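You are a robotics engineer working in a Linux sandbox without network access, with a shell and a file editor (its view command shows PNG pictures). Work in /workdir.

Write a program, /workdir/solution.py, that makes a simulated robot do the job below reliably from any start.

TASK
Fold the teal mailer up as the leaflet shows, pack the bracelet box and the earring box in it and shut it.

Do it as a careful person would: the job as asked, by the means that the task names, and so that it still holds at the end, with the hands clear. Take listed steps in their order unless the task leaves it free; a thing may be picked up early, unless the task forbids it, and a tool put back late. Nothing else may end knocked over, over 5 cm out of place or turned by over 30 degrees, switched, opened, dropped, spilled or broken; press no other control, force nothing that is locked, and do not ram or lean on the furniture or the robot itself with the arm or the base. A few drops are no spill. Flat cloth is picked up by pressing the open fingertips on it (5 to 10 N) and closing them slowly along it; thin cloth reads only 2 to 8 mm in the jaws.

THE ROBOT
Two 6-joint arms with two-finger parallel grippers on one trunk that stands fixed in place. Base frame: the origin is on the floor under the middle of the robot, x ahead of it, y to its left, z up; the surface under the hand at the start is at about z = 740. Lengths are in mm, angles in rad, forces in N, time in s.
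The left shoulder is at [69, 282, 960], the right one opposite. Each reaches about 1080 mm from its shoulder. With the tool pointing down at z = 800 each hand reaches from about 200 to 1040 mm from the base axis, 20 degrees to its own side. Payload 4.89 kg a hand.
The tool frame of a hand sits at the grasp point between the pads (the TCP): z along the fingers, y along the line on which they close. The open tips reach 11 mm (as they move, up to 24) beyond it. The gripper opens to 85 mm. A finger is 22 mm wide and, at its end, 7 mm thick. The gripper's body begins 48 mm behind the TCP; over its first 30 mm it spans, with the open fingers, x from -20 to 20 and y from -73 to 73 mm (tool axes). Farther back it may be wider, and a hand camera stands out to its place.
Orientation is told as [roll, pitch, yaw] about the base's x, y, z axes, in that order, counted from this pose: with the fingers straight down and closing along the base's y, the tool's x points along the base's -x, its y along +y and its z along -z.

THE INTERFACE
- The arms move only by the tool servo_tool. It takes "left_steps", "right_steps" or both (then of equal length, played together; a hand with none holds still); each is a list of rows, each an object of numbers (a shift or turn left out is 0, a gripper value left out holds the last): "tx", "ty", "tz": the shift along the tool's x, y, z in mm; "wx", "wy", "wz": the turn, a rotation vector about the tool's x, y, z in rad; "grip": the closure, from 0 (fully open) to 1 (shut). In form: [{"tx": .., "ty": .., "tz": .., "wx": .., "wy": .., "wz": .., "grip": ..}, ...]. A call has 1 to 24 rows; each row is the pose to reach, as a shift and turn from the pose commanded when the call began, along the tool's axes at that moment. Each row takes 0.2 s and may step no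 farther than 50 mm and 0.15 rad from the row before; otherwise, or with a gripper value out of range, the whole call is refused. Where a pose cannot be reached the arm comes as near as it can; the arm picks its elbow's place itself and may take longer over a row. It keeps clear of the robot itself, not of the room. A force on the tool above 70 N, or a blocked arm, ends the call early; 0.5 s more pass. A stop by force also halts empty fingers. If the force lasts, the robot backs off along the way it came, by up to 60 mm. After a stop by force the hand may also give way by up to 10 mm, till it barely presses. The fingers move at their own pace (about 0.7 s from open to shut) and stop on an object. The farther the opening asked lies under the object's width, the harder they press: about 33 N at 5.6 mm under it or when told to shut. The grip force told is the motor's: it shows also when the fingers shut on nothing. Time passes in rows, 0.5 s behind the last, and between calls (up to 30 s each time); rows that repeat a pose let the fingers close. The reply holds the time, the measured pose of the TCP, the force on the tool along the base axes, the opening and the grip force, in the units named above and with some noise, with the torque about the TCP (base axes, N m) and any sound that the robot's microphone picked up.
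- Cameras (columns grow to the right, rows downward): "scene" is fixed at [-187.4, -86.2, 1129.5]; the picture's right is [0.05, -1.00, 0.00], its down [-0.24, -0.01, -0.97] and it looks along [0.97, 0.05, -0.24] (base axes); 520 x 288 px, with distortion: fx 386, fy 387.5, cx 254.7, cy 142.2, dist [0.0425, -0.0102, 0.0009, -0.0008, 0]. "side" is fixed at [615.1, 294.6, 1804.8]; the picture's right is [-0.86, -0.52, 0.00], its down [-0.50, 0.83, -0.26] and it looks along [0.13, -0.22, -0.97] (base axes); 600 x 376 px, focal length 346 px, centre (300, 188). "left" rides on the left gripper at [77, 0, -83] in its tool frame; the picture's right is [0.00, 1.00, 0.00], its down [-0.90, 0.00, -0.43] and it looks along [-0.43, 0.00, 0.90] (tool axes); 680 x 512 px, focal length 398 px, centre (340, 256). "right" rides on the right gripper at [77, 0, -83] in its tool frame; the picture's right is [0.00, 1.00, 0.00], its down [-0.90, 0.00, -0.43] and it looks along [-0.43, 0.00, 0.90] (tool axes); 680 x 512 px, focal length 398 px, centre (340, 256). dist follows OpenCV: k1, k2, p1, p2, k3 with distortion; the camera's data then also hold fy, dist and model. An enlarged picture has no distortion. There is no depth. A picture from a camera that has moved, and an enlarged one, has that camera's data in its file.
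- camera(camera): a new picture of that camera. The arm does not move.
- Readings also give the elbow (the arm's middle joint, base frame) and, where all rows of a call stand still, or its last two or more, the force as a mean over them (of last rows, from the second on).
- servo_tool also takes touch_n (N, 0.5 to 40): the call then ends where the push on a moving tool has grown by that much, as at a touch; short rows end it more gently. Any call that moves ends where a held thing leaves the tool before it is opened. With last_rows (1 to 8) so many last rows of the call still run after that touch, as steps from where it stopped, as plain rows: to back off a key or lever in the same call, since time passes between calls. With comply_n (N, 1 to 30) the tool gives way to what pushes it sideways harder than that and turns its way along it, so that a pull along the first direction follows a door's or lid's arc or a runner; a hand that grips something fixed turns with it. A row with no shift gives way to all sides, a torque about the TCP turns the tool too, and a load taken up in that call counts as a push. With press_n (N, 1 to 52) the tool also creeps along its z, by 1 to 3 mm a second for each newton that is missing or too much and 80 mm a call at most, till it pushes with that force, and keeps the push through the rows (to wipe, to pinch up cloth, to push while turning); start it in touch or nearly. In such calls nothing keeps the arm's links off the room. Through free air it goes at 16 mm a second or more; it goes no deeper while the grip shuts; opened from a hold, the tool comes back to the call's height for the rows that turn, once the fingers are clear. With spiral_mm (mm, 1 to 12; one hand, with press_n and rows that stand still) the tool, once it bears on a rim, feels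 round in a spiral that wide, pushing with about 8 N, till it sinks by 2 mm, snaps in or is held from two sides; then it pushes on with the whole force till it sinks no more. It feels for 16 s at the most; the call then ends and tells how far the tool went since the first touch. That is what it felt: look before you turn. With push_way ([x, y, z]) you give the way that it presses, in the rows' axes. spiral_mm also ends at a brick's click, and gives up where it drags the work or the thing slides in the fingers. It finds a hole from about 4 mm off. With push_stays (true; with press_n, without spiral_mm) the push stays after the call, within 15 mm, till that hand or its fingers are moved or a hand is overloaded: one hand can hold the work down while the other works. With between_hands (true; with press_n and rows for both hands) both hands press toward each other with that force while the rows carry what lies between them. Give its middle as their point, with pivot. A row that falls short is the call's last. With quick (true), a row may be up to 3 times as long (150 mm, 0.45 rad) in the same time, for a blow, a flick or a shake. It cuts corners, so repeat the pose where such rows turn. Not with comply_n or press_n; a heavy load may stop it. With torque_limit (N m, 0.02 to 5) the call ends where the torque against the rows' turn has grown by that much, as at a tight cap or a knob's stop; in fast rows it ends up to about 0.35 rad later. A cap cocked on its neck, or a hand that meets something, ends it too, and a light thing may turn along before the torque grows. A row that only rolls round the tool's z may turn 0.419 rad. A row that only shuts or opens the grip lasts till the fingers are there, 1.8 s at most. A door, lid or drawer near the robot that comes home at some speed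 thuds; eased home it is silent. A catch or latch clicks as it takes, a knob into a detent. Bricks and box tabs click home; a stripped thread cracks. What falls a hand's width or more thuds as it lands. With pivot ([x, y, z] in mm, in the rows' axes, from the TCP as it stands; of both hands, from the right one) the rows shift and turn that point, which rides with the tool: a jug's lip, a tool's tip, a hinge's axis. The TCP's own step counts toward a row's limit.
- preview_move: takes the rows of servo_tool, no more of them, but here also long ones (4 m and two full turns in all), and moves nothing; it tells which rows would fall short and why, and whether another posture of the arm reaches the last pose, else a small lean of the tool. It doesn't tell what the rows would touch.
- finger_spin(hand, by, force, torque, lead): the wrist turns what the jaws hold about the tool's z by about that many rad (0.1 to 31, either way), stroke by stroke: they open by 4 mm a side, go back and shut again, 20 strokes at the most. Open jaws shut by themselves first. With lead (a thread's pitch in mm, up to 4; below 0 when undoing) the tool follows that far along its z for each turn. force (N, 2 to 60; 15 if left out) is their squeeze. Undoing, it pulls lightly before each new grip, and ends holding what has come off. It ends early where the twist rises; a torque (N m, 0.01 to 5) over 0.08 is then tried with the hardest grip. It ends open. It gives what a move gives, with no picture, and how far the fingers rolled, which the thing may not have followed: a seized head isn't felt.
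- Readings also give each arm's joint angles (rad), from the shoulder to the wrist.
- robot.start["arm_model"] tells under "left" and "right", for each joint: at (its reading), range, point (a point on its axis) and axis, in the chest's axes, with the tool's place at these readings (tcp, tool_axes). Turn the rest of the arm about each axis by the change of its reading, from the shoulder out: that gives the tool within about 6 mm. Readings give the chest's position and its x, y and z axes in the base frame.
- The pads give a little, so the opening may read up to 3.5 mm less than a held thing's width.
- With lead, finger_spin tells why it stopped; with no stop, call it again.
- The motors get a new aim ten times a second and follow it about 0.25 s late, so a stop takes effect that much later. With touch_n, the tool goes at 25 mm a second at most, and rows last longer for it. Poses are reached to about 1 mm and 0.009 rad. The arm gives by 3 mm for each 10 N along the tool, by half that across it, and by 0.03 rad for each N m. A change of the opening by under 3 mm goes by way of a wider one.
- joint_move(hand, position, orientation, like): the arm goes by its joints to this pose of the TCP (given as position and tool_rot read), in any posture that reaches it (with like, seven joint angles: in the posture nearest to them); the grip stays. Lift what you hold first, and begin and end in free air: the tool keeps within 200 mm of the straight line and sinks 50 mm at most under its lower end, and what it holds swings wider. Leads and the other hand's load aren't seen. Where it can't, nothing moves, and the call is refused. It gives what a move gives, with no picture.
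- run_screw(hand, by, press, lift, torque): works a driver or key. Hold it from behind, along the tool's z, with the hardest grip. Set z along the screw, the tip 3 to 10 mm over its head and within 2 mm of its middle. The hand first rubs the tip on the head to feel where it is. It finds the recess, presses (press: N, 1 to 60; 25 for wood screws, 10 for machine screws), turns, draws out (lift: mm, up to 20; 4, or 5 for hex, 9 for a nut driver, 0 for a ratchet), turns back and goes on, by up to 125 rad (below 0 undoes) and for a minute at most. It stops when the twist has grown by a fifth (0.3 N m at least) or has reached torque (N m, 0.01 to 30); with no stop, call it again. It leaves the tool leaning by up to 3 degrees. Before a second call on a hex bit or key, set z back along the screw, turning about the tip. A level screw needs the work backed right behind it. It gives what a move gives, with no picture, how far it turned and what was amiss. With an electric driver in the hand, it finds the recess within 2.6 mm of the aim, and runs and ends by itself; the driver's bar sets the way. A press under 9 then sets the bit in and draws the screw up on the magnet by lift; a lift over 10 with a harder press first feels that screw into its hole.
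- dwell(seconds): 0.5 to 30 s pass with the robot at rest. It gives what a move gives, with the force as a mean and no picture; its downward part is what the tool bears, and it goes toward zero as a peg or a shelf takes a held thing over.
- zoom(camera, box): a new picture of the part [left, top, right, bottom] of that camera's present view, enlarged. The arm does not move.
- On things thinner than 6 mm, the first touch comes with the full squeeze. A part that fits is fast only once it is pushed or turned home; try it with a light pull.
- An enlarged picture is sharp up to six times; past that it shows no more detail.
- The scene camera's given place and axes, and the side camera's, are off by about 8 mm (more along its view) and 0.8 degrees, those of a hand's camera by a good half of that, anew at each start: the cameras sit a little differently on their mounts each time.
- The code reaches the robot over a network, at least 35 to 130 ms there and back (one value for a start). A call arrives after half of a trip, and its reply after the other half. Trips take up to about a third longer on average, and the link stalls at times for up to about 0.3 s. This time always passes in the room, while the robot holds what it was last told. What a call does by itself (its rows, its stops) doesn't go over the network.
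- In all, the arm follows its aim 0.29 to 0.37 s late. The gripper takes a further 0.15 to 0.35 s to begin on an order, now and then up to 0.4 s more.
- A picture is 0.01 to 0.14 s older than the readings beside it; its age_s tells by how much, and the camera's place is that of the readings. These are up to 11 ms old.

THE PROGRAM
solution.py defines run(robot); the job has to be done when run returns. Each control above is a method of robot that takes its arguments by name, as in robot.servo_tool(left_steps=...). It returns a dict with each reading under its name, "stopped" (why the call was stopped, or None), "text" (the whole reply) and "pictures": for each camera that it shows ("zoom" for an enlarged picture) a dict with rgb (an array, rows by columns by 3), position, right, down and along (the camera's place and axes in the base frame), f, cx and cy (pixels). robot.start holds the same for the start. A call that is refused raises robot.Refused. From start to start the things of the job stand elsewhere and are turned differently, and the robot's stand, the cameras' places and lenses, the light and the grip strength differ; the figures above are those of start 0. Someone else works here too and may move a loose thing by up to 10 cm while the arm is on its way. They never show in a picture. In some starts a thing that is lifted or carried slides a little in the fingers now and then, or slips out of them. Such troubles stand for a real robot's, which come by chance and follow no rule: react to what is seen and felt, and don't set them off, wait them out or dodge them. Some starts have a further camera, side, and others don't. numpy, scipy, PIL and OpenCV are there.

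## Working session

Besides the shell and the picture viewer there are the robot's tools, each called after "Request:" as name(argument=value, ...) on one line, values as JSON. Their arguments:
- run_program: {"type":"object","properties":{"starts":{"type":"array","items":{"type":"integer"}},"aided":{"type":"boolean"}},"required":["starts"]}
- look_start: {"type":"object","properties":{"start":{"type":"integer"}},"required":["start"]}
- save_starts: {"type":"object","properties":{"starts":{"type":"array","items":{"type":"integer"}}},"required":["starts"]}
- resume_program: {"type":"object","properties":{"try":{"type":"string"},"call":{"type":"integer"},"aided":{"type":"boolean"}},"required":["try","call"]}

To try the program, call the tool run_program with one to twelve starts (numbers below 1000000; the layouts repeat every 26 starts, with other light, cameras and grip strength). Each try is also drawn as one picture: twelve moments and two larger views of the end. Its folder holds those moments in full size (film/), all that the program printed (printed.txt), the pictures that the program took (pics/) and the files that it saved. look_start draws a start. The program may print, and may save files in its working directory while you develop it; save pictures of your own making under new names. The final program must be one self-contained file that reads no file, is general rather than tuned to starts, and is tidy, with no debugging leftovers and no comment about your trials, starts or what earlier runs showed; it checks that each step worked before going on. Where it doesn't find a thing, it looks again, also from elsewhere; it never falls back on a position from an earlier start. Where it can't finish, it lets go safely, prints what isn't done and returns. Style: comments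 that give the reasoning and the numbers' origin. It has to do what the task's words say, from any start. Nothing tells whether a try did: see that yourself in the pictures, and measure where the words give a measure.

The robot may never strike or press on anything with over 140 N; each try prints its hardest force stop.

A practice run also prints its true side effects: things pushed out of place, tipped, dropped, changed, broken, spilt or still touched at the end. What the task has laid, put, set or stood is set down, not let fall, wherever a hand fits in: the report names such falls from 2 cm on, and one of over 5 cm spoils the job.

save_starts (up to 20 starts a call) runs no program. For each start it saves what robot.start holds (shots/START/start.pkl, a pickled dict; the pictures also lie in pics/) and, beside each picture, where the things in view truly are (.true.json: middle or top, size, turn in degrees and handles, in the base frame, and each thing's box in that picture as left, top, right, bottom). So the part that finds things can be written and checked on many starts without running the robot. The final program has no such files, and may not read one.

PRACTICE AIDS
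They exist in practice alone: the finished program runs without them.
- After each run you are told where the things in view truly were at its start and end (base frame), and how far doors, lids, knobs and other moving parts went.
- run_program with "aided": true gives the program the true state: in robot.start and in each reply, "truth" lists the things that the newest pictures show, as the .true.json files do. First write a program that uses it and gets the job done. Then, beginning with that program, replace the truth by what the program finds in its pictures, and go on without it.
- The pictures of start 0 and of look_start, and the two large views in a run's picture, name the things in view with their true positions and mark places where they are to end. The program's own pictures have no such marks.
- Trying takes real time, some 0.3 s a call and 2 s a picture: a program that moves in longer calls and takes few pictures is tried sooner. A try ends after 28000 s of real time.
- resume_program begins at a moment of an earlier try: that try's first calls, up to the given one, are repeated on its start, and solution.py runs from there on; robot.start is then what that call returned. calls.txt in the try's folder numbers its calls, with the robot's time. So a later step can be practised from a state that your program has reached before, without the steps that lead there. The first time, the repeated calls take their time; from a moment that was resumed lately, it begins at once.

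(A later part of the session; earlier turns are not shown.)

```bash
cd /workdir && ls -la . src dev && wc -l src/*.py dev/*.py
```

```text
.:
total 72
drwxr-xr-x  8 agent agent  4096 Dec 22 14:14 .
drwxr-xr-x 22 root  root   4096 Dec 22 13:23 ..
drwxr-xr-x  2 agent agent  4096 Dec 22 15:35 dev
drwxr-xr-x  2 agent agent  4096 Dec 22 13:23 pics
drwxr-xr-x 22 agent agent  4096 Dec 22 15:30 runs
drwxr-xr-x 28 agent agent  4096 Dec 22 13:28 shots
-rw-r--r--  1 agent agent 35041 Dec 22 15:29 solution.py
drwxr-xr-x  2 agent agent  4096 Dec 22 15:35 src
drwxr-xr-x  3 agent agent  4096 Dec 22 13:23 start0

dev:
total 19276
drwxr-xr-x 2 agent agent    4096 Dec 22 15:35 .
drwxr-xr-x 8 agent agent    4096 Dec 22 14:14 ..
-rwxr-xr-x 1 agent agent      88 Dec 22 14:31 L.sh
-rw-r--r-- 1 agent agent  972054 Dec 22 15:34 a.png
-rw-r--r-- 1 agent agent 1847768 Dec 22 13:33 blank.png
-rw-r--r-- 1 agent agent    4242 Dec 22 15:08 devkit.py
-rw-r--r-- 1 agent agent    1371 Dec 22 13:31 e1.py
-rw-r--r-- 1 agent agent     955 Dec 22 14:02 e2.py
-rw-r--r-- 1 agent agent    1065 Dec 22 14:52 fitc.py
-rw-r--r-- 1 agent agent     801 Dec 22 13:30 geom.py
-rw-r--r-- 1 agent agent    4946 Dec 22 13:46 lib0.py
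-rw-r--r-- 1 agent agent 1717387 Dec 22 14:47 m_scene0.png
-rw-r--r-- 1 agent agent 1717157 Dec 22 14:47 m_scene1.png
-rw-r--r-- 1 agent agent 1586189 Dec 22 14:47 m_scene2.png
-rw-r--r-- 1 agent agent 2901782 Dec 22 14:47 m_side0.png
-rw-r--r-- 1 agent agent 3039658 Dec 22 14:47 m_side1.png
-rw-r--r-- 1 agent agent 2603622 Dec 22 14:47 m_side2.png
-rw-r--r-- 1 agent agent     475 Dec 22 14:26 mk.py
-rw-r--r-- 1 agent agent   22159 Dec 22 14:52 mock.py
-rw-r--r-- 1 agent agent     610 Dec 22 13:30 mont.py
-rw-r--r-- 1 agent agent     862 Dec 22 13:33 rect.py
-rw-r--r-- 1 agent agent    1218 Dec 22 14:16 run.py
-rw-r--r-- 1 agent agent     231 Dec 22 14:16 see.py
-rw-r--r-- 1 agent agent     760 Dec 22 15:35 src.py
-rw-r--r-- 1 agent agent     875 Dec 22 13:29 summ.py
-rw-r--r-- 1 agent agent    1053 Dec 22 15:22 t1.py
-rw-r--r-- 1 agent agent     971 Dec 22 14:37 t2.py
-rw-r--r-- 1 agent agent     925 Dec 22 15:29 t3.py
-rw-r--r-- 1 agent agent 3210718 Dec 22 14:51 top.png
-rw-r--r-- 1 agent agent     544 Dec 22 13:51 top.py
-rw-r--r-- 1 agent agent     413 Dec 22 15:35 v1.py

src:
total 52
drwxr-xr-x 2 agent agent  4096 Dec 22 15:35 .
drwxr-xr-x 8 agent agent  4096 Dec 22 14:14 ..
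-rw-r--r-- 1 agent agent  8396 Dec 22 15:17 a_geometry.py
-rw-r--r-- 1 agent agent  8574 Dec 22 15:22 b_motion.py
-rw-r--r-- 1 agent agent  2918 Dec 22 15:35 c_vision.py
-rw-r--r-- 1 agent agent 12904 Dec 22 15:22 e_fold.py
  208 src/a_geometry.py
  184 src/b_motion.py
   65 src/c_vision.py
  250 src/e_fold.py
   71 dev/devkit.py
   23 dev/e1.py
   20 dev/e2.py
   17 dev/fitc.py
   16 dev/geom.py
   89 dev/lib0.py
    8 dev/mk.py
  279 dev/mock.py
   13 dev/mont.py
   18 dev/rect.py
   21 dev/run.py
    4 dev/see.py
   14 dev/src.py
   19 dev/summ.py
   19 dev/t1.py
   15 dev/t2.py
   13 dev/t3.py
   13 dev/top.py
    6 dev/v1.py
 1385 total
```

```bash
cd /workdir && cat src/a_geometry.py src/b_motion.py
```

```text
import re

import cv2
import numpy as np
from scipy import ndimage
from scipy.optimize import least_squares
from scipy.spatial.transform import Rotation

# ----------------------------------------------------------------------------
# Poses. Lengths are in mm and angles in degrees; a pose is a 4 x 4 matrix.
# ----------------------------------------------------------------------------
X, Y, Z = np.eye(3)
HANDS = ('left', 'right')
SIDE = {'left': -1, 'right': 1}             # sign of the mailer's x on that hand's side
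OTHER = {'left': 'right', 'right': 'left'}


class Failed(Exception):
    """A step did not work; the text says which."""


def unit(v):
    v = np.asarray(v, float)
    return v / np.linalg.norm(v, axis=-1, keepdims=True)


def sin(degrees):
    return np.sin(np.radians(degrees))


def cos(degrees):
    return np.cos(np.radians(degrees))


def wrap(degrees, period=360):
    return (degrees + period / 2) % period - period / 2


def turn(axis, degrees):
    x, y, z = unit(axis)
    K = np.array([[0, -z, y], [z, 0, -x], [-y, x, 0]])
    return np.eye(3) + sin(degrees) * K + (1 - cos(degrees)) * K @ K


def pose(R=np.eye(3), p=(0, 0, 0)):
    T = np.eye(4)
    T[:3, :3], T[:3, 3] = R, p
    return T


def inverse(T):
    return pose(T[:3, :3].T, -T[:3, :3].T @ T[:3, 3])


def apply(T, points):
    return np.asarray(points, float) @ T[:3, :3].T + T[:3, 3]


def shifted(T, by):
    return pose(T[:3, :3], T[:3, 3] + by)


def swing(point, axis, degrees):
    """The motion that turns about the line through a point."""
    R = turn(axis, degrees)
    return pose(R, point - R @ point)


def flat_pose(x, y, yaw, z=0.0):
    return pose(turn(Z, yaw), (x, y, z))


def yaw_of(T):
    return np.degrees(np.arctan2(T[1, 0], T[0, 0]))


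def rotvec(R):
    return Rotation.from_matrix(R).as_rotvec()


def blend(A, B, part):
    """The pose that part of the way from A to B."""
    R = Rotation.from_rotvec(part * rotvec(A[:3, :3].T @ B[:3, :3])).as_matrix()
    return pose(A[:3, :3] @ R, A[:3, 3] + part * (B[:3, 3] - A[:3, 3]))


def steps(start, end, longest):
    """Even steps from start (left out) to end."""
    count = max(1, int(np.ceil(abs(end - start) / longest)))
    return np.linspace(start, end, count + 1)[1:]


# ----------------------------------------------------------------------------
# The mailer. Its frame lies on the desk under the middle of its floor, with x
# to the right, y toward the lid and z up. The outlines are the die-cut's,
# measured on the flat blank. Creases lie in the middle of the 3 mm card; each
# is at 0 when flat and at 90 in the shut box.
# ----------------------------------------------------------------------------
CARD = 3.0
MID = CARD / 2
HALF_X, HALF_Y = 98.2, 61.5                 # creases round the floor
EAR_X, TOP_X, INNER_X, EDGE_X = 94.8, 161.2, 168.1, 228.0
FRONT_Y, LID_Y, TUCK_Y, END_Y = -124.0, 124.5, 244.1, 300.0
WING_X = 87.0
RIM = TOP_X - HALF_X + CARD                 # height of the finished side walls


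def both_sides(right_half):
    return right_half + [(-x, y) for x, y in right_half[::-1]]


def die_cut():
    """name: (parent, point on the crease, axis that folds it inward, outline)."""
    panels = {
        'floor': (None, (0, 0), X, both_sides([(HALF_X, -HALF_Y), (HALF_X, HALF_Y)])),
        'front wall': ('floor', (0, -HALF_Y), -X, both_sides([(EAR_X, FRONT_Y), (EAR_X, -HALF_Y)])),
        'back wall': ('floor', (0, HALF_Y), X, both_sides([(EAR_X, HALF_Y), (EAR_X, LID_Y)])),
        'lid': ('back wall', (0, LID_Y), X, both_sides([(WING_X, LID_Y), (WING_X, TUCK_Y)])),
        'tuck flap': ('lid', (0, TUCK_Y), X, both_sides(
            [(82, TUCK_Y), (82, 280), (79.3, 290), (72, 297.3), (62, END_Y)])),
    }
    ear = [(EAR_X, 65.2), (148, 65.2), (151.9, 69), (151.9, 105.6), (127.5, 120), (EAR_X, 122.5)]
    wing = [(WING_X, 127.2), (96.6, 129.3), (105.2, 133.8), (113.4, 140), (122, 149.6),
            (130.9, 162), (140.3, 177.8), (140.3, 218.7), (WING_X, 237.2)]
    for side, s in SIDE.items():
        for name, parent, outline in (
                ('front ear', 'front wall', [(x, -y) for x, y in ear[::-1]]),
                ('back ear', 'back wall', ear),
                ('lid wing', 'lid', wing),
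                ('outer wall', 'floor',
                 [(HALF_X, -62.2), (TOP_X, -62.2), (TOP_X, 62.2), (HALF_X, 62.2)]),
                ('wall top', side + ' outer wall',
                 [(TOP_X, -58.7), (INNER_X, -58.7), (INNER_X, 58.7), (TOP_X, 58.7)]),
                ('inner wall', side + ' wall top',
                 [(INNER_X, -58.7), (EDGE_X, -55.7), (EDGE_X, 55.7), (INNER_X, 58.7)])):
            panels[f'{side} {name}'] = (parent, (s * outline[0][0], 0), -s * Y,
                                        [(s * x, y) for x, y in outline[::s]])
    return {name: (parent, np.r_[point, MID], axis, np.array([(x, y, MID) for x, y in outline]))
            for name, (parent, point, axis, outline) in panels.items()}


PANELS = die_cut()


def fold(angles):
    """For each panel, the motion from its place in the flat blank to its folded place."""
    placed = {None: np.eye(4)}
    for name, (parent, point, axis, _) in PANELS.items():
        angle = angles.get(name, 0)
        placed[name] = placed[parent] @ swing(point, axis, angle) if angle else placed[parent]
    return placed


# ----------------------------------------------------------------------------
# The arms: a turning base, two links and three wrist joints. They keep the
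# posture they start in (elbow up), so the joints follow in closed form.
# ----------------------------------------------------------------------------
class Arm:
    def __init__(self, model, chest):
        points, axes = np.array(model['point']) + chest, np.array(model['axis'])
        across = axes[1]

        def in_plane(v):
            return np.linalg.norm(v - across * (v @ across))

        self.base = points[0]
        self.upper, self.fore = in_plane(points[3] - points[1]), in_plane(points[4] - points[3])
        self.knuckle = abs((points[6] - points[5]) @ axes[5])
        self.aside = (points[6] - points[0]) @ across
        self.tool = abs((np.array(model['tcp']) + chest - points[5]) @ axes[6])
        self.ranges = np.degrees(model['range'])

    def solve(self, T):
        """The posture for a stack of tool poses: a dict of arrays."""
        along = T[..., :3, 2]
        wrist = T[..., :3, 3] - self.tool * along
        d = wrist - self.base
        far = np.maximum(np.hypot(d[..., 0], d[..., 1]), abs(self.aside) + 1)
        heading = np.arctan2(d[..., 1], d[..., 0]) - np.arcsin(self.aside / far)
        out = np.stack([np.cos(heading), np.sin(heading), 0 * heading], -1)
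        across = np.cross(Z, out)
        link = np.cross(along, across)
        upright = np.linalg.norm(link, axis=-1)        # 0 where two wrist axes fall in line
        link /= np.maximum(upright, 1e-6)[..., None]
        end = d - self.knuckle * link
        u, v = (end * out).sum(-1), end[..., 2]
        span = np.hypot(u, v)
        rise = np.arctan2(v, u) + np.arccos(np.clip(
            (span ** 2 + self.upper ** 2 - self.fore ** 2) / (2 * span * self.upper), -1, 1))
        camera_side = -T[..., :3, 0]
        roll = np.arctan2((np.cross(link, camera_side) * along).sum(-1), (link * camera_side).sum(-1))
        return {'slack': self.upper + self.fore - span, 'span': span, 'far': far, 'upright': upright,
                'roll': np.degrees(roll), 'wrist': wrist, 'link': link, 'across': across,
                'elbow': self.base + self.upper * (np.cos(rise)[..., None] * out
                                                   + np.sin(rise)[..., None] * Z)}

    def give(self, T):
        """How far the fingertips yield to a force, as a matrix in mm/N. The data sheet
        gives the tool's part; the joints' parts (rad per kN m) come from pressing on a desk."""
        q, along = self.solve(T), T[:3, 2]
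        joints = ((0.36, Z, self.base), (0.33, q['across'], self.base), (0.1, q['across'], q['elbow']),
                  (1.4, q['across'], q['wrist'] - self.knuckle * q['link']),
                  (0.2, q['link'], q['wrist']))
        give = 0.24 * np.eye(3) + 0.08 * np.outer(along, along)
        for soft, axis, point in joints:
            lever = np.cross(axis, apply(T, 24 * Z) - point) / 1000
            give += soft * np.outer(lever, lever)
        return give


# ----------------------------------------------------------------------------
# Moving the hands. A "spot" tells where a hand is in seven numbers: the point
# between its fingertips, how far its wrist leans toward +x and toward +y, the
# bearing of its camera, and its opening. Paths run straight in these numbers,
# so a wrist never rolls the wrong way round.
# ----------------------------------------------------------------------------
DESK = 740.0
PAD_WIDE, PAD_THICK, FULL_OPEN = 22.0, 7.5, 85.0
FAST, EASY, SLOW = 45, 20, 9                # mm a row, which lasts 0.2 s
ROW_TURN, CALL_ROWS = 0.14, 24              # just inside servo_tool's limits


def finger_length(opening):
    """The tips swing out from 11 to 24 mm past the TCP on links 57.5 mm long."""
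    return np.sqrt(57.5 ** 2 - (opening / 2 - 5.6) ** 2) - 33.1


def spot(tip, lean=(0, 0), camera=-90, opening=0):
    return np.r_[tip, lean, camera, opening].astype(float)


def moved(s, by=(0, 0, 0), opening=None):
    return np.r_[s[:3] + by, s[3:6], s[6] if opening is None else opening]


def at_height(s, z):
    return moved(s, (0, 0, z - s[2]))


def tool_axes(lean, camera):
    leaning = Rotation.from_rotvec(np.radians([-lean[1], lean[0], 0])).as_matrix()
    return leaning @ turn(Z, camera) @ np.diag([1.0, -1.0, -1.0])


def tool_pose(s):
    R = tool_axes(s[3:5], s[5])
    return pose(R, s[:3] - R[:, 2] * finger_length(s[6]))


def carried(frame, s):
    """A spot given in a level frame, told in that frame's parent."""
    return np.r_[apply(frame, s[:3]), frame[:2, :2] @ s[3:5], s[5] + yaw_of(frame), s[6]]


def touching(point, normal, lean=(0, 0), camera=-90):
    """The spot where the shut fingertips rest on a surface with this normal."""
    R = tool_axes(lean, camera)
    gap = PAD_WIDE / 2 * abs(R[:, 0] @ normal) + PAD_THICK * abs(R[:, 1] @ normal)
    return spot(point + gap * np.asarray(normal), lean, camera)


class Hands:
    """Plays paths of spots, and keeps track of the pose that the robot was last told."""

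    def __init__(self, robot):
        self.robot, self.reading = robot, robot.start
        chest = np.array(robot.start['chest position'])
        self.arms = {h: Arm(robot.start['arm_model'][h], chest) for h in HANDS}
        self.told = {h: self.measured(h) for h in HANDS}
        self.opening = {h: min(FULL_OPEN, self.width(h)) for h in HANDS}
        self.guessed = set()
        self.heard = ''

    def measured(self, hand):
        R = Rotation.from_euler('xyz', self.reading[hand + '_tool_rot']).as_matrix()
        return pose(R @ np.diag([-1.0, 1.0, -1.0]), self.reading[hand + '_position'])

    def force(self, hand):
        return np.array(self.reading.get(hand + '_mean force', self.reading[hand + '_ft_force']))

    def width(self, hand):
        return self.reading[hand + '_grip_width']

    def tip(self, hand, frame):
        """Where the fingertips really are."""
        return apply(inverse(frame) @ self.measured(hand), Z * finger_length(self.width(hand)))

    def spot(self, hand, frame=np.eye(4)):
        """The spot that the hand was last sent to."""
        T, opening = self.told[hand], self.opening[hand]
        up = -T[:3, 2]
        lean = np.degrees(up[:2] / np.sinc(np.arccos(min(1.0, up[2])) / np.pi))
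        side = tool_axes(lean, 0).T @ T[:3, 0]
        # The wrist's end stop lies where the camera points away from the arm's base.
        across = self.arms[hand].solve(T)['across']
        middle = np.degrees(np.arctan2(-across[0], across[1])) - 180
        camera = middle + wrap(np.degrees(np.arctan2(-side[1], side[0])) - middle)
        s = carried(inverse(frame), spot(apply(T, Z * finger_length(opening)), lean, 0, opening))
        s[5] = camera - yaw_of(frame)
        return s

    def rows(self, hand, spots, pace):
        rows, last = [], self.spot(hand)
        for s in spots:
            count = 0
            while True:
                count += 1
                part = [last + (s - last) * k / count for k in range(count + 1)]
                poses = np.array([tool_pose(p) for p in part])
                turns = rotvec(poses[:-1, :3, :3].transpose(0, 2, 1) @ poses[1:, :3, :3])
                over = max(np.linalg.norm(np.diff(poses[:, :3, 3], axis=0), axis=1).max() / pace,
                           np.linalg.norm(turns, axis=1).max() / ROW_TURN,
                           np.radians(abs(s[5] - last[5])) / count / ROW_TURN)
                if over <= 1:
                    break
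                count = max(count, int(count * over))
            rows += [(T, p[6]) for T, p in zip(poses[1:], part[1:])]
            last = s
        return rows

    def go(self, frame, paths, pace=FAST, rest=0, **options):
        """Plays a list of spots for one hand or both; True if a touch ended it early.

        A spot may come as (spot, pace). rest adds rows that stand still at the end.
        """
        rows = {}
        for hand, path in paths.items():
            told, opening, rows[hand] = self.told[hand], self.opening[hand], []
            for item in path:
                s, own_pace = item if isinstance(item, tuple) else (item, pace)
                rows[hand] += self.rows(hand, [carried(frame, s)], own_pace)
                self.told[hand], self.opening[hand] = rows[hand][-1]
            self.told[hand], self.opening[hand] = told, opening
        count, done = max(map(len, rows.values())) + rest, 0
        while done < count:
            part, before = range(done, min(count, done + CALL_ROWS)), dict(self.told)
            stopped = self.call({h: [r[min(k, len(r) - 1)] for k in part] for h, r in rows.items()},
                                options)
            done = part.stop
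            if stopped and 'left the tool' in stopped:
                # Card that slides between the fingers counts as dropped. That also resets
                # the other hand's aim, so both take up their paths again.
                reached = part.start + int(re.search(r'row (\d+)', stopped)[1]) - 1
                for h in HANDS:
                    r = rows.get(h, [(before[h], self.opening[h])])
                    r = r[min(reached, len(r) - 1):]
                    rows[h] = [(blend(self.told[h], r[0][0], k / 3), self.opening[h]) for k in (1, 2)] + r
                count, done = max(map(len, rows.values())) + rest, 0
            elif stopped and 'touch_n' in options:
                return True
            elif stopped:
                raise Failed(f'a move was stopped ({stopped})')
        return False

    def call(self, rows, options):
        arguments = {}
        for hand, part in rows.items():
            arguments[hand + '_steps'] = []
            for k, (T, opening) in enumerate(part):
                D = inverse(self.told[hand]) @ T
                row = dict(zip(('tx', 'ty', 'tz', 'wx', 'wy', 'wz'),
                               map(float, np.r_[D[:3, 3], rotvec(D[:3, :3])])))
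                # A change under 3 mm would go by way of a wider opening, so they are saved up.
                change = abs(opening - self.opening[hand])
                ahead = max([abs(o - opening) for _, o in part[k:k + 4]])
                if change > 0.1 and ahead < 0.1 or min(change, ahead) > 6:
                    row['grip'] = float(np.clip(1 - opening / FULL_OPEN, 0, 1))
                    self.opening[hand] = opening
                arguments[hand + '_steps'].append(row)
        self.reading = self.robot.servo_tool(**arguments, **options)
        text, stopped = self.reading['text'], self.reading['stopped']
        self.heard += text
        short = 'short by' in text or 'out of reach' in text
        for hand, part in rows.items():
            self.told[hand] = part[-1][0]
        self.guessed.update(HANDS if stopped else rows if short else ())
        for hand in list(self.guessed):
            # The robot has changed its aim by itself: it lies where the hand would be unloaded.
            T, F = self.measured(hand), self.force(hand)
            if np.linalg.norm(F) < 2:
                self.guessed.remove(hand)
                self.told[hand] = T
            elif stopped or short:
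                self.told[hand] = shifted(T, -self.arms[hand].give(T) @ F)
        if short:
            raise Failed('a hand could not get to where it was needed')
        return stopped

    def loaded(self, frame, hand, s, push):
        """The spot to aim for, so that fingertips which are stopped at s push with a force."""
        R = frame[:3, :3]
        return moved(s, R.T @ self.arms[hand].give(tool_pose(carried(frame, s))) @ R @ push)
```

```bash
cd /workdir && cat src/c_vision.py src/e_fold.py
```

```text
# ----------------------------------------------------------------------------
# Pictures. Colours are told by the ratios of their channels, which hardly
# change with the light.
# ----------------------------------------------------------------------------
CELL = 5.0                                  # mm to a cell of the desk's map
MAP_X, MAP_Y = np.arange(0, 1400, CELL), np.arange(-900, 1050, CELL)
MAP = np.stack(np.meshgrid(MAP_X, MAP_Y, [DESK], indexing='ij'), -1)[:, :, 0]


class View:
    def __init__(self, picture, hand=None, mount=np.eye(4)):
        self.hand, self.rgb = hand, np.asarray(picture['rgb'], np.float32)
        u, _, v = np.linalg.svd(np.c_[picture['right'], picture['down'], picture['along']])
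        self.nominal = pose(u @ v, picture['position'])
        self.pose = self.nominal @ mount
        self.focal = np.array([picture['f'], picture.get('fy', picture['f'])])
        self.centre = np.array([picture['cx'], picture['cy']]) - 0.5

    def pixels(self, points):
        p = apply(inverse(self.pose), points)
        return self.centre + self.focal * p[..., :2] / np.maximum(p[..., 2:], 1e-3)

    def shows(self, pixels, margin=2):
        return ((pixels > margin) & (pixels < np.array(self.rgb.shape[1::-1]) - 1 - margin)).all(-1)

    def at(self, pixels):
        """The colours at a 2-D array of pixels; black outside the picture."""
        return cv2.remap(self.rgb, np.clip(pixels, -9, 9999).astype(np.float32), None, cv2.INTER_LINEAR)


def tints(rgb):
    """Green over red and blue over green, as logarithms, and the brightness."""
    r, g, b = np.moveaxis(np.log(rgb + 6), -1, 0)
    return g - r, b - g, rgb.max(-1)


def is_teal(rgb):
    green, blue, bright = tints(rgb)
    return (green > 0.22) & (blue < 0.3 * green) & (bright > 20)


def is_brown(rgb):
    green, blue, bright = tints(rgb)
    return (green < -0.08) & (blue < -0.1) & (green + blue < -0.35) & (bright > 60)


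def search_blank(views):
    """Slides the blank's outline over the desk's map: its pose, and how much of it is teal."""
    grid, cell = MAP[::2, ::2], 2 * CELL
    seen = [view.at(view.pixels(grid)) for view in views]
    votes = sum(is_teal(rgb).astype(np.float32) - is_brown(rgb) for rgb in seen).clip(-1, 1)
    best = (-np.inf,)
    for yaw in range(0, 360, 4):
        shape = np.zeros((71, 71), np.uint8)
        for *_, outline in PANELS.values():
            corners = (outline @ turn(Z, yaw).T)[:, 1::-1] / cell + 35
            cv2.fillPoly(shape, [np.int32(corners * 16)], 1, shift=4)
        border = cv2.dilate(shape, np.ones((7, 7))) - shape
        inside = cv2.filter2D(votes, -1, np.float32(shape))
        score = inside - cv2.filter2D(votes.clip(0), -1, np.float32(border))
        i = np.unravel_index(score.argmax(), score.shape)
        best = max(best, (score[i], *grid[i][:2], yaw, inside[i] / shape.sum()))
    return flat_pose(*best[1:4], DESK), best[4]


# ----------------------------------------------------------------------------
# Folding. A crease keeps only about 0.58 of its bend beyond the first 12
# degrees, and some 8 degrees more when it is held for a few seconds. So a flap
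# that has to stand at a right angle by itself is first bent nearly double.
# The blank weighs 0.5 N and a crease takes up to 4 N, so one hand always holds
# the card down while the other bends it.
# ----------------------------------------------------------------------------
CREASE_N = 4
HOLD_N, EDGE_N = 45, 16     # card slides on the desk at a third of the hold
OUTWARD = {'left': -180, 'right': 0}        # camera bearings that face away from the box
CLEAR = 95                  # fingertips at this height pass over the walls


def on_back(panel, point, angles, lean=(0, 0), camera=-90):
    """The spot that touches the outside of a panel at a point of the flat blank."""
    T = fold(angles)[panel]
    return touching(apply(T, (*point, 0)), -T[:3, 2], lean, camera)


class Folder:
    def __init__(self, hands, eyes):
        self.hands, self.eyes = hands, eyes

    def go(self, hand, *path, **options):
        return self.hands.go(self.eyes.mailer, {hand: path}, **options)

    def both(self, paths, **options):
        return self.hands.go(self.eyes.mailer, paths, **options)

    def loaded(self, hand, s, push):
        return self.hands.loaded(self.eyes.mailer, hand, s, push)

    def here(self, hand):
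        return self.hands.spot(hand, self.eyes.mailer)

    def felt(self, hand):
        return self.eyes.mailer[:3, :3].T @ self.hands.force(hand)

    def over(self, hand, goal, height=CLEAR):
        """A path up to a height, across, and down to the goal."""
        here = self.here(hand)
        return [at_height(here, max(height, here[2])), at_height(goal, max(height, goal[2])), goal]

    def hold(self, hand, point, lean=None, camera=None, height=CLEAR, brace=(0, 0), meanwhile=None, top=CARD):
        """Pins the card to the desk; the other hand may go its way meanwhile. brace is the
        direction in which the hand leans against a push that is to come."""
        lean = (22 * SIDE[hand], 0) if lean is None else lean
        camera = OUTWARD[hand] if camera is None else camera
        down = touching(np.r_[point, top - 1], Z, lean, camera)
        push = np.r_[np.multiply(brace, EDGE_N / 2), -HOLD_N]
        paths = {hand: self.over(hand, moved(down, 6 * Z), height)
                 + [(down, 6), (self.loaded(hand, down, -0.7 * HOLD_N * Z), 7)]}
        if meanwhile:
            paths[OTHER[hand]] = meanwhile
        self.both(paths)
        for _ in range(3):
            missing = push + self.felt(hand)
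            if np.linalg.norm(missing) < 4:
                return
            self.go(hand, self.loaded(hand, self.here(hand), 0.9 * missing), rest=1)

    def lift_edge(self, hand, crease, outward, length, camera):
        """Lifts a flap that lies flat: the side of the fingertips is pushed against its
        cut edge, toward the crease, and takes it up by friction. Let go at 42 degrees, it
        stays at about 20. The result is a path on which a finger then raises it to 65."""
        def edge(a, force):
            along = outward * cos(a) + Z * sin(a)
            p = crease + length * along + (MID * sin(a) + PAD_WIDE / 2) * outward
            lift = CREASE_N * (Z * cos(a) - outward * sin(a)) * (a > 0)
            return self.loaded(hand, spot(p, camera=camera), lift - force * along)

        beside = moved(edge(0, 0), 4 * outward)
        for _ in range(4):
            self.go(hand, (beside, SLOW), (edge(0, 0), 4), (edge(0, 0.8 * EDGE_N), 4), rest=1)
            for _ in range(4):
                missing = EDGE_N - self.felt(hand) @ outward
                if missing < 3:
                    break
                self.go(hand, self.loaded(hand, self.here(hand), -missing * outward), rest=1)
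            off = (self.here(hand) - edge(0, EDGE_N))[:3]
            self.go(hand, *[moved(edge(a, EDGE_N), off) for a in steps(0, 42, 6)], pace=EASY)
            lifted = self.felt(hand) @ outward > CREASE_N / 2
            self.go(hand, at_height(beside, 0.6 * length), pace=EASY)
            if lifted:
                return [crease + outward * length * r + z * Z
                        for r, z in ((1.05, 3), (0.93, 3), (0.76, 26), (0.42, 40))]
        raise Failed('a flap would not come up from the desk')

    def crush(self, hand, push, way):
        """Bends a long wall on from where its ears meet the side panels, and lets it set."""
        for force in (14, 22, 28, 34, 38):
            self.go(hand, (self.loaded(hand, self.here(hand), force * unit(way) + self.felt(hand)), 5), rest=1)
            if self.hands.tip(hand, self.eyes.mailer)[2] < push(150)[2]:
                break
        self.go(hand, self.here(hand), rest=14)

    def front_wall(self):
        x = 35
        ready = spot((x, FRONT_Y - 17, 10))
        self.hold('left', (-40, 32), brace=(0, -1), meanwhile=self.over('right', ready))
        self.eyes.look()
        rise = self.lift_edge('right', np.array([x, -HALF_Y, 0]), -Y, 62.5, -90)
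        self.go('right', *[spot(p - PAD_WIDE / 2 * Y) for p in rise], pace=12)

        def push(a):
            lean = np.interp(a, (80, 135), (0, 12))
            return on_back('front wall', (x, -HALF_Y - 48), {'front wall': a}, (lean, -lean))

        self.go('right', *[push(a) for a in steps(75, 140, 13)], pace=EASY)
        self.crush('right', push, (0, 0.3, -1))
        self.go('right', *[push(a) for a in steps(160, 70, 15)], pace=EASY)

    def back_wall(self):
        x = 25
        ready = spot((x, END_Y + 17, 10))
        self.hold('left', (-35, 200), lean=(-22, -25), camera=-150, brace=(0, 1),
                  meanwhile=[at_height(self.here('right'), CLEAR), spot((110, -60, CLEAR)),
                             spot((90, 300, 60)), ready])
        self.eyes.look()
        rise = self.lift_edge('right', np.array([x, TUCK_Y, 0]), Y, END_Y - TUCK_Y, -90)
        around = [spot(p - 35 * Y, camera=0, opening=70) for p in rise]
        self.go('right', at_height(around[0], 50), *[(s, 12) for s in around])
        self.go('right', (spot((x, TUCK_Y, 28), camera=0), 6), rest=1)
        self.hold('left', (-150, 0))

        def carry(a):
            r = TUCK_Y - HALF_Y
            return spot((x, HALF_Y + r * cos(a), 28 + r * sin(a)), camera=0)

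        def push(a):
            return on_back('back wall', (-30, HALF_Y + 48), {'back wall': a}, (-25, 10), -180)

        self.go('right', *[carry(a) for a in steps(0, 138, 7)])
        self.go('left', *self.over('left', moved(push(136), 10 * Z), 125), (push(140), SLOW))
        self.crush('left', push, (0, -0.25, -1))
        self.hold('left', (-150, 0), height=125)
        self.go('right', *[carry(a) for a in steps(138, 86, 9)])
        self.go('right', moved(carry(86), opening=40), moved(carry(86), 50 * Z, opening=40))

    def ears(self, hand):
        s, wall = SIDE[hand], 86
        for end, e in (('back', 1), ('front', -1)):
            def push(a):
                angles = {f'{end} wall': wall, f'{hand} {end} ear': a}
                lean = (s * 45, e * np.interp(a, (-30, 60, 170), (22, 5, -14)))
                return on_back(f'{hand} {end} ear', (s * (EAR_X + 42), e * (HALF_Y + 15)),
                               angles, lean)

            start = push(-32)
            self.go(hand, *self.over(hand, moved(start, (s * 35, 0, 0)), 30), start)
            self.go(hand, *[push(a) for a in steps(-32, 160, 14)], pace=EASY, rest=6)
            self.go(hand, *[push(a) for a in steps(160, 70, 23)], moved(push(70), (s * 50, 0, 0)))

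    def square_walls(self, hand):
        """Folding the ears has pushed the long walls out by some 7 degrees, and friction in
        the creases keeps them there. Pushed in again, they stay nearly upright."""
        x, lean = 45 * SIDE[hand], (20 * SIDE[hand], 0)
        front = [spot((x, y, 50), lean) for y in (-105, -HALF_Y - 9, -95)]
        back = [spot((x, y, 215), lean) for y in (150, 35, 100)]
        self.go(hand, *self.over(hand, front[0]), (front[1], SLOW), (front[2], EASY),
                spot((4 * x, -40, 150), lean), spot((4 * x, 60, 265), lean), at_height(back[0], 265),
                back[0], (back[1], EASY), (back[2], EASY), at_height(back[2], 265),
                spot((5 * x, 0, 265), lean))

    def side_up(self, hand):
        s = SIDE[hand]
        ready = spot((s * (EDGE_X + 17), 0, 10), camera=OUTWARD[hand])
        self.go(hand, *self.over(hand, ready, 30))
        rise = self.lift_edge(hand, s * (INNER_X - 2) * X, s * X, EDGE_X - INNER_X + 2, OUTWARD[hand])
        self.go(hand, *[spot(p + PAD_WIDE / 2 * s * X, camera=OUTWARD[hand]) for p in rise], pace=12)

        def push(a, r):
            return touching(np.array([s * (HALF_X + MID + r * cos(a)), 0, r * sin(a)]),
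                            unit((s, 0, -1)), (s * 45, 0))

        self.go(hand, (at_height(ready, 40), EASY), moved(push(6, 150), 15 * Z), push(6, 140))
        self.go(hand, *[push(a, r) for a, r in ((7.5, 104), (25, 107), (45, 111), (65, 114), (90, 116), (42, 112), (40, 83), (55, 84), (70, 86), (86, 87))],
                pace=EASY)

    def roll_over(self, hand):
        s = SIDE[hand]

        def astride(x, z, lean, opening):
            """(x, z) is the pad's corner of the fingertip that is farther in."""
            middle = np.array([s * (x + opening / 2 * cos(lean)), 0, z - opening / 2 * sin(lean)])
            return spot(middle, (s * lean, 0), -90, opening)

        wall = HALF_X + MID
        self.go(hand, *[astride(*p) for p in ((104, 85, 30, 0), (92, 84, 25, 0), (92, 84, 25, 32), (80, 76, 20, 32), (72, 62, 15, 32),
                                             (70, 48, 8, 32), (69, 31, 0, 32))], pace=SLOW)
        self.go(hand, *[astride(wall - w, 31, 0, w) for w in (24, 24, 16, 16, 9)], rest=1)
        self.go(hand, (astride(wall - 9, 21, 0, 9), 4), rest=1)
        self.go(hand, moved(self.here(hand), opening=24), at_height(moved(self.here(hand), opening=24), CLEAR))

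    def wing(self, hand):
        s = SIDE[hand]

        def push(a, lid):
            lean = (s * 55, np.interp(a, (0, 60, 170), (5, 0, -16)))
            return on_back(f'{hand} lid wing', (s * (WING_X + 38), LID_Y + 48),
                           {'back wall': 86, 'lid': lid, f'{hand} lid wing': a}, lean)

        start = push(0, -20)
        self.go(hand, spot((s * 190, 0, 110), (s * 40, 0)), moved(start, (s * 55, 0, 0)), start)
        self.go(hand, *[push(a, 9 * cos(a)) for a in steps(-12, 170, 14)], push(174, -13), pace=EASY, rest=12)
        self.go(hand, *[push(a, 0) for a in steps(174, 60, 23)], moved(push(60, 0), (s * 50, 0, 0)))

    def tuck(self, hand):
        x, camera = 25 * SIDE[hand], OUTWARD[hand]

        def pinch(lid, tuck, opening=0, d=30):
            T = fold({'back wall': 86, 'lid': lid, 'tuck flap': tuck})['tuck flap']
            return spot(apply(T, (x, TUCK_Y + d, MID)), (0, 4 - lid - tuck), camera, opening)

        self.go(hand, *self.over(hand, pinch(-3, 7, 70), 265))
        self.go(hand, pinch(-3, 7, 70, 43), pinch(-3, 7))
        self.go(hand, *[pinch(-35 * k, 7 + 111 * k) for k in steps(0, 1, 0.1)], rest=2)
        self.go(hand, *[pinch(-35 + 20 * k, 118 - 58 * k) for k in steps(0, 1, 0.2)])
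        self.go(hand, pinch(-15, 60, 30, 36), pinch(-15, 60, 30, 90), spot((8 * x, 0, 250), camera=camera))

    def shut(self, hand):
        other, s = OTHER[hand], SIDE[hand]
        x, opening = s * 5, 50

        def guide(lid, tuck, lean, d=36):
            """The front finger's pad corner lies on the tuck, d from its crease."""
            T = fold({'back wall': 86, 'lid': lid, 'tuck flap': tuck})['tuck flap']
            R = tool_axes((0, -lean), 0)
            p = apply(T, (x, TUCK_Y + d, 0))
            back = np.array([0, cos(lean), sin(lean)])
            p = p - T[:3, 2] * max(0, PAD_THICK * -back @ T[:3, 2])
            return spot(p + opening / 2 * back, (0, -lean), OUTWARD[hand], opening)

        start = guide(-30, 60, 0)
        self.go(hand, *self.over(hand, start, 270))
        for p in ((-10, 72, 0), (10, 80, 0), (30, 88, 5), (45, 100, 15), (58, 110, 22), (68, 108, 26), (77, 104, 30)):
            self.go(hand, guide(*p), pace=EASY)

        def press(lid, lean, opening, d=70):
            """The back finger's pad corner lies on the lid, d from its crease."""
            p = apply(fold({'back wall': 86, 'lid': lid})['lid'], (x, LID_Y + d, 0))
            return spot(p - opening / 2 * np.array([0, cos(lean), sin(lean)]), (0, -lean), OUTWARD[hand], opening)

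        for p in ((80, 14, 62), (88, 3, 62), (98, -10, 62, 80)):
            self.go(hand, press(*p), pace=SLOW)
        self.go(hand, self.here(hand), rest=15)
        self.go(hand, moved(self.here(hand), 60 * Z))
        self.go(other, moved(self.here(other), 70 * Z))
```

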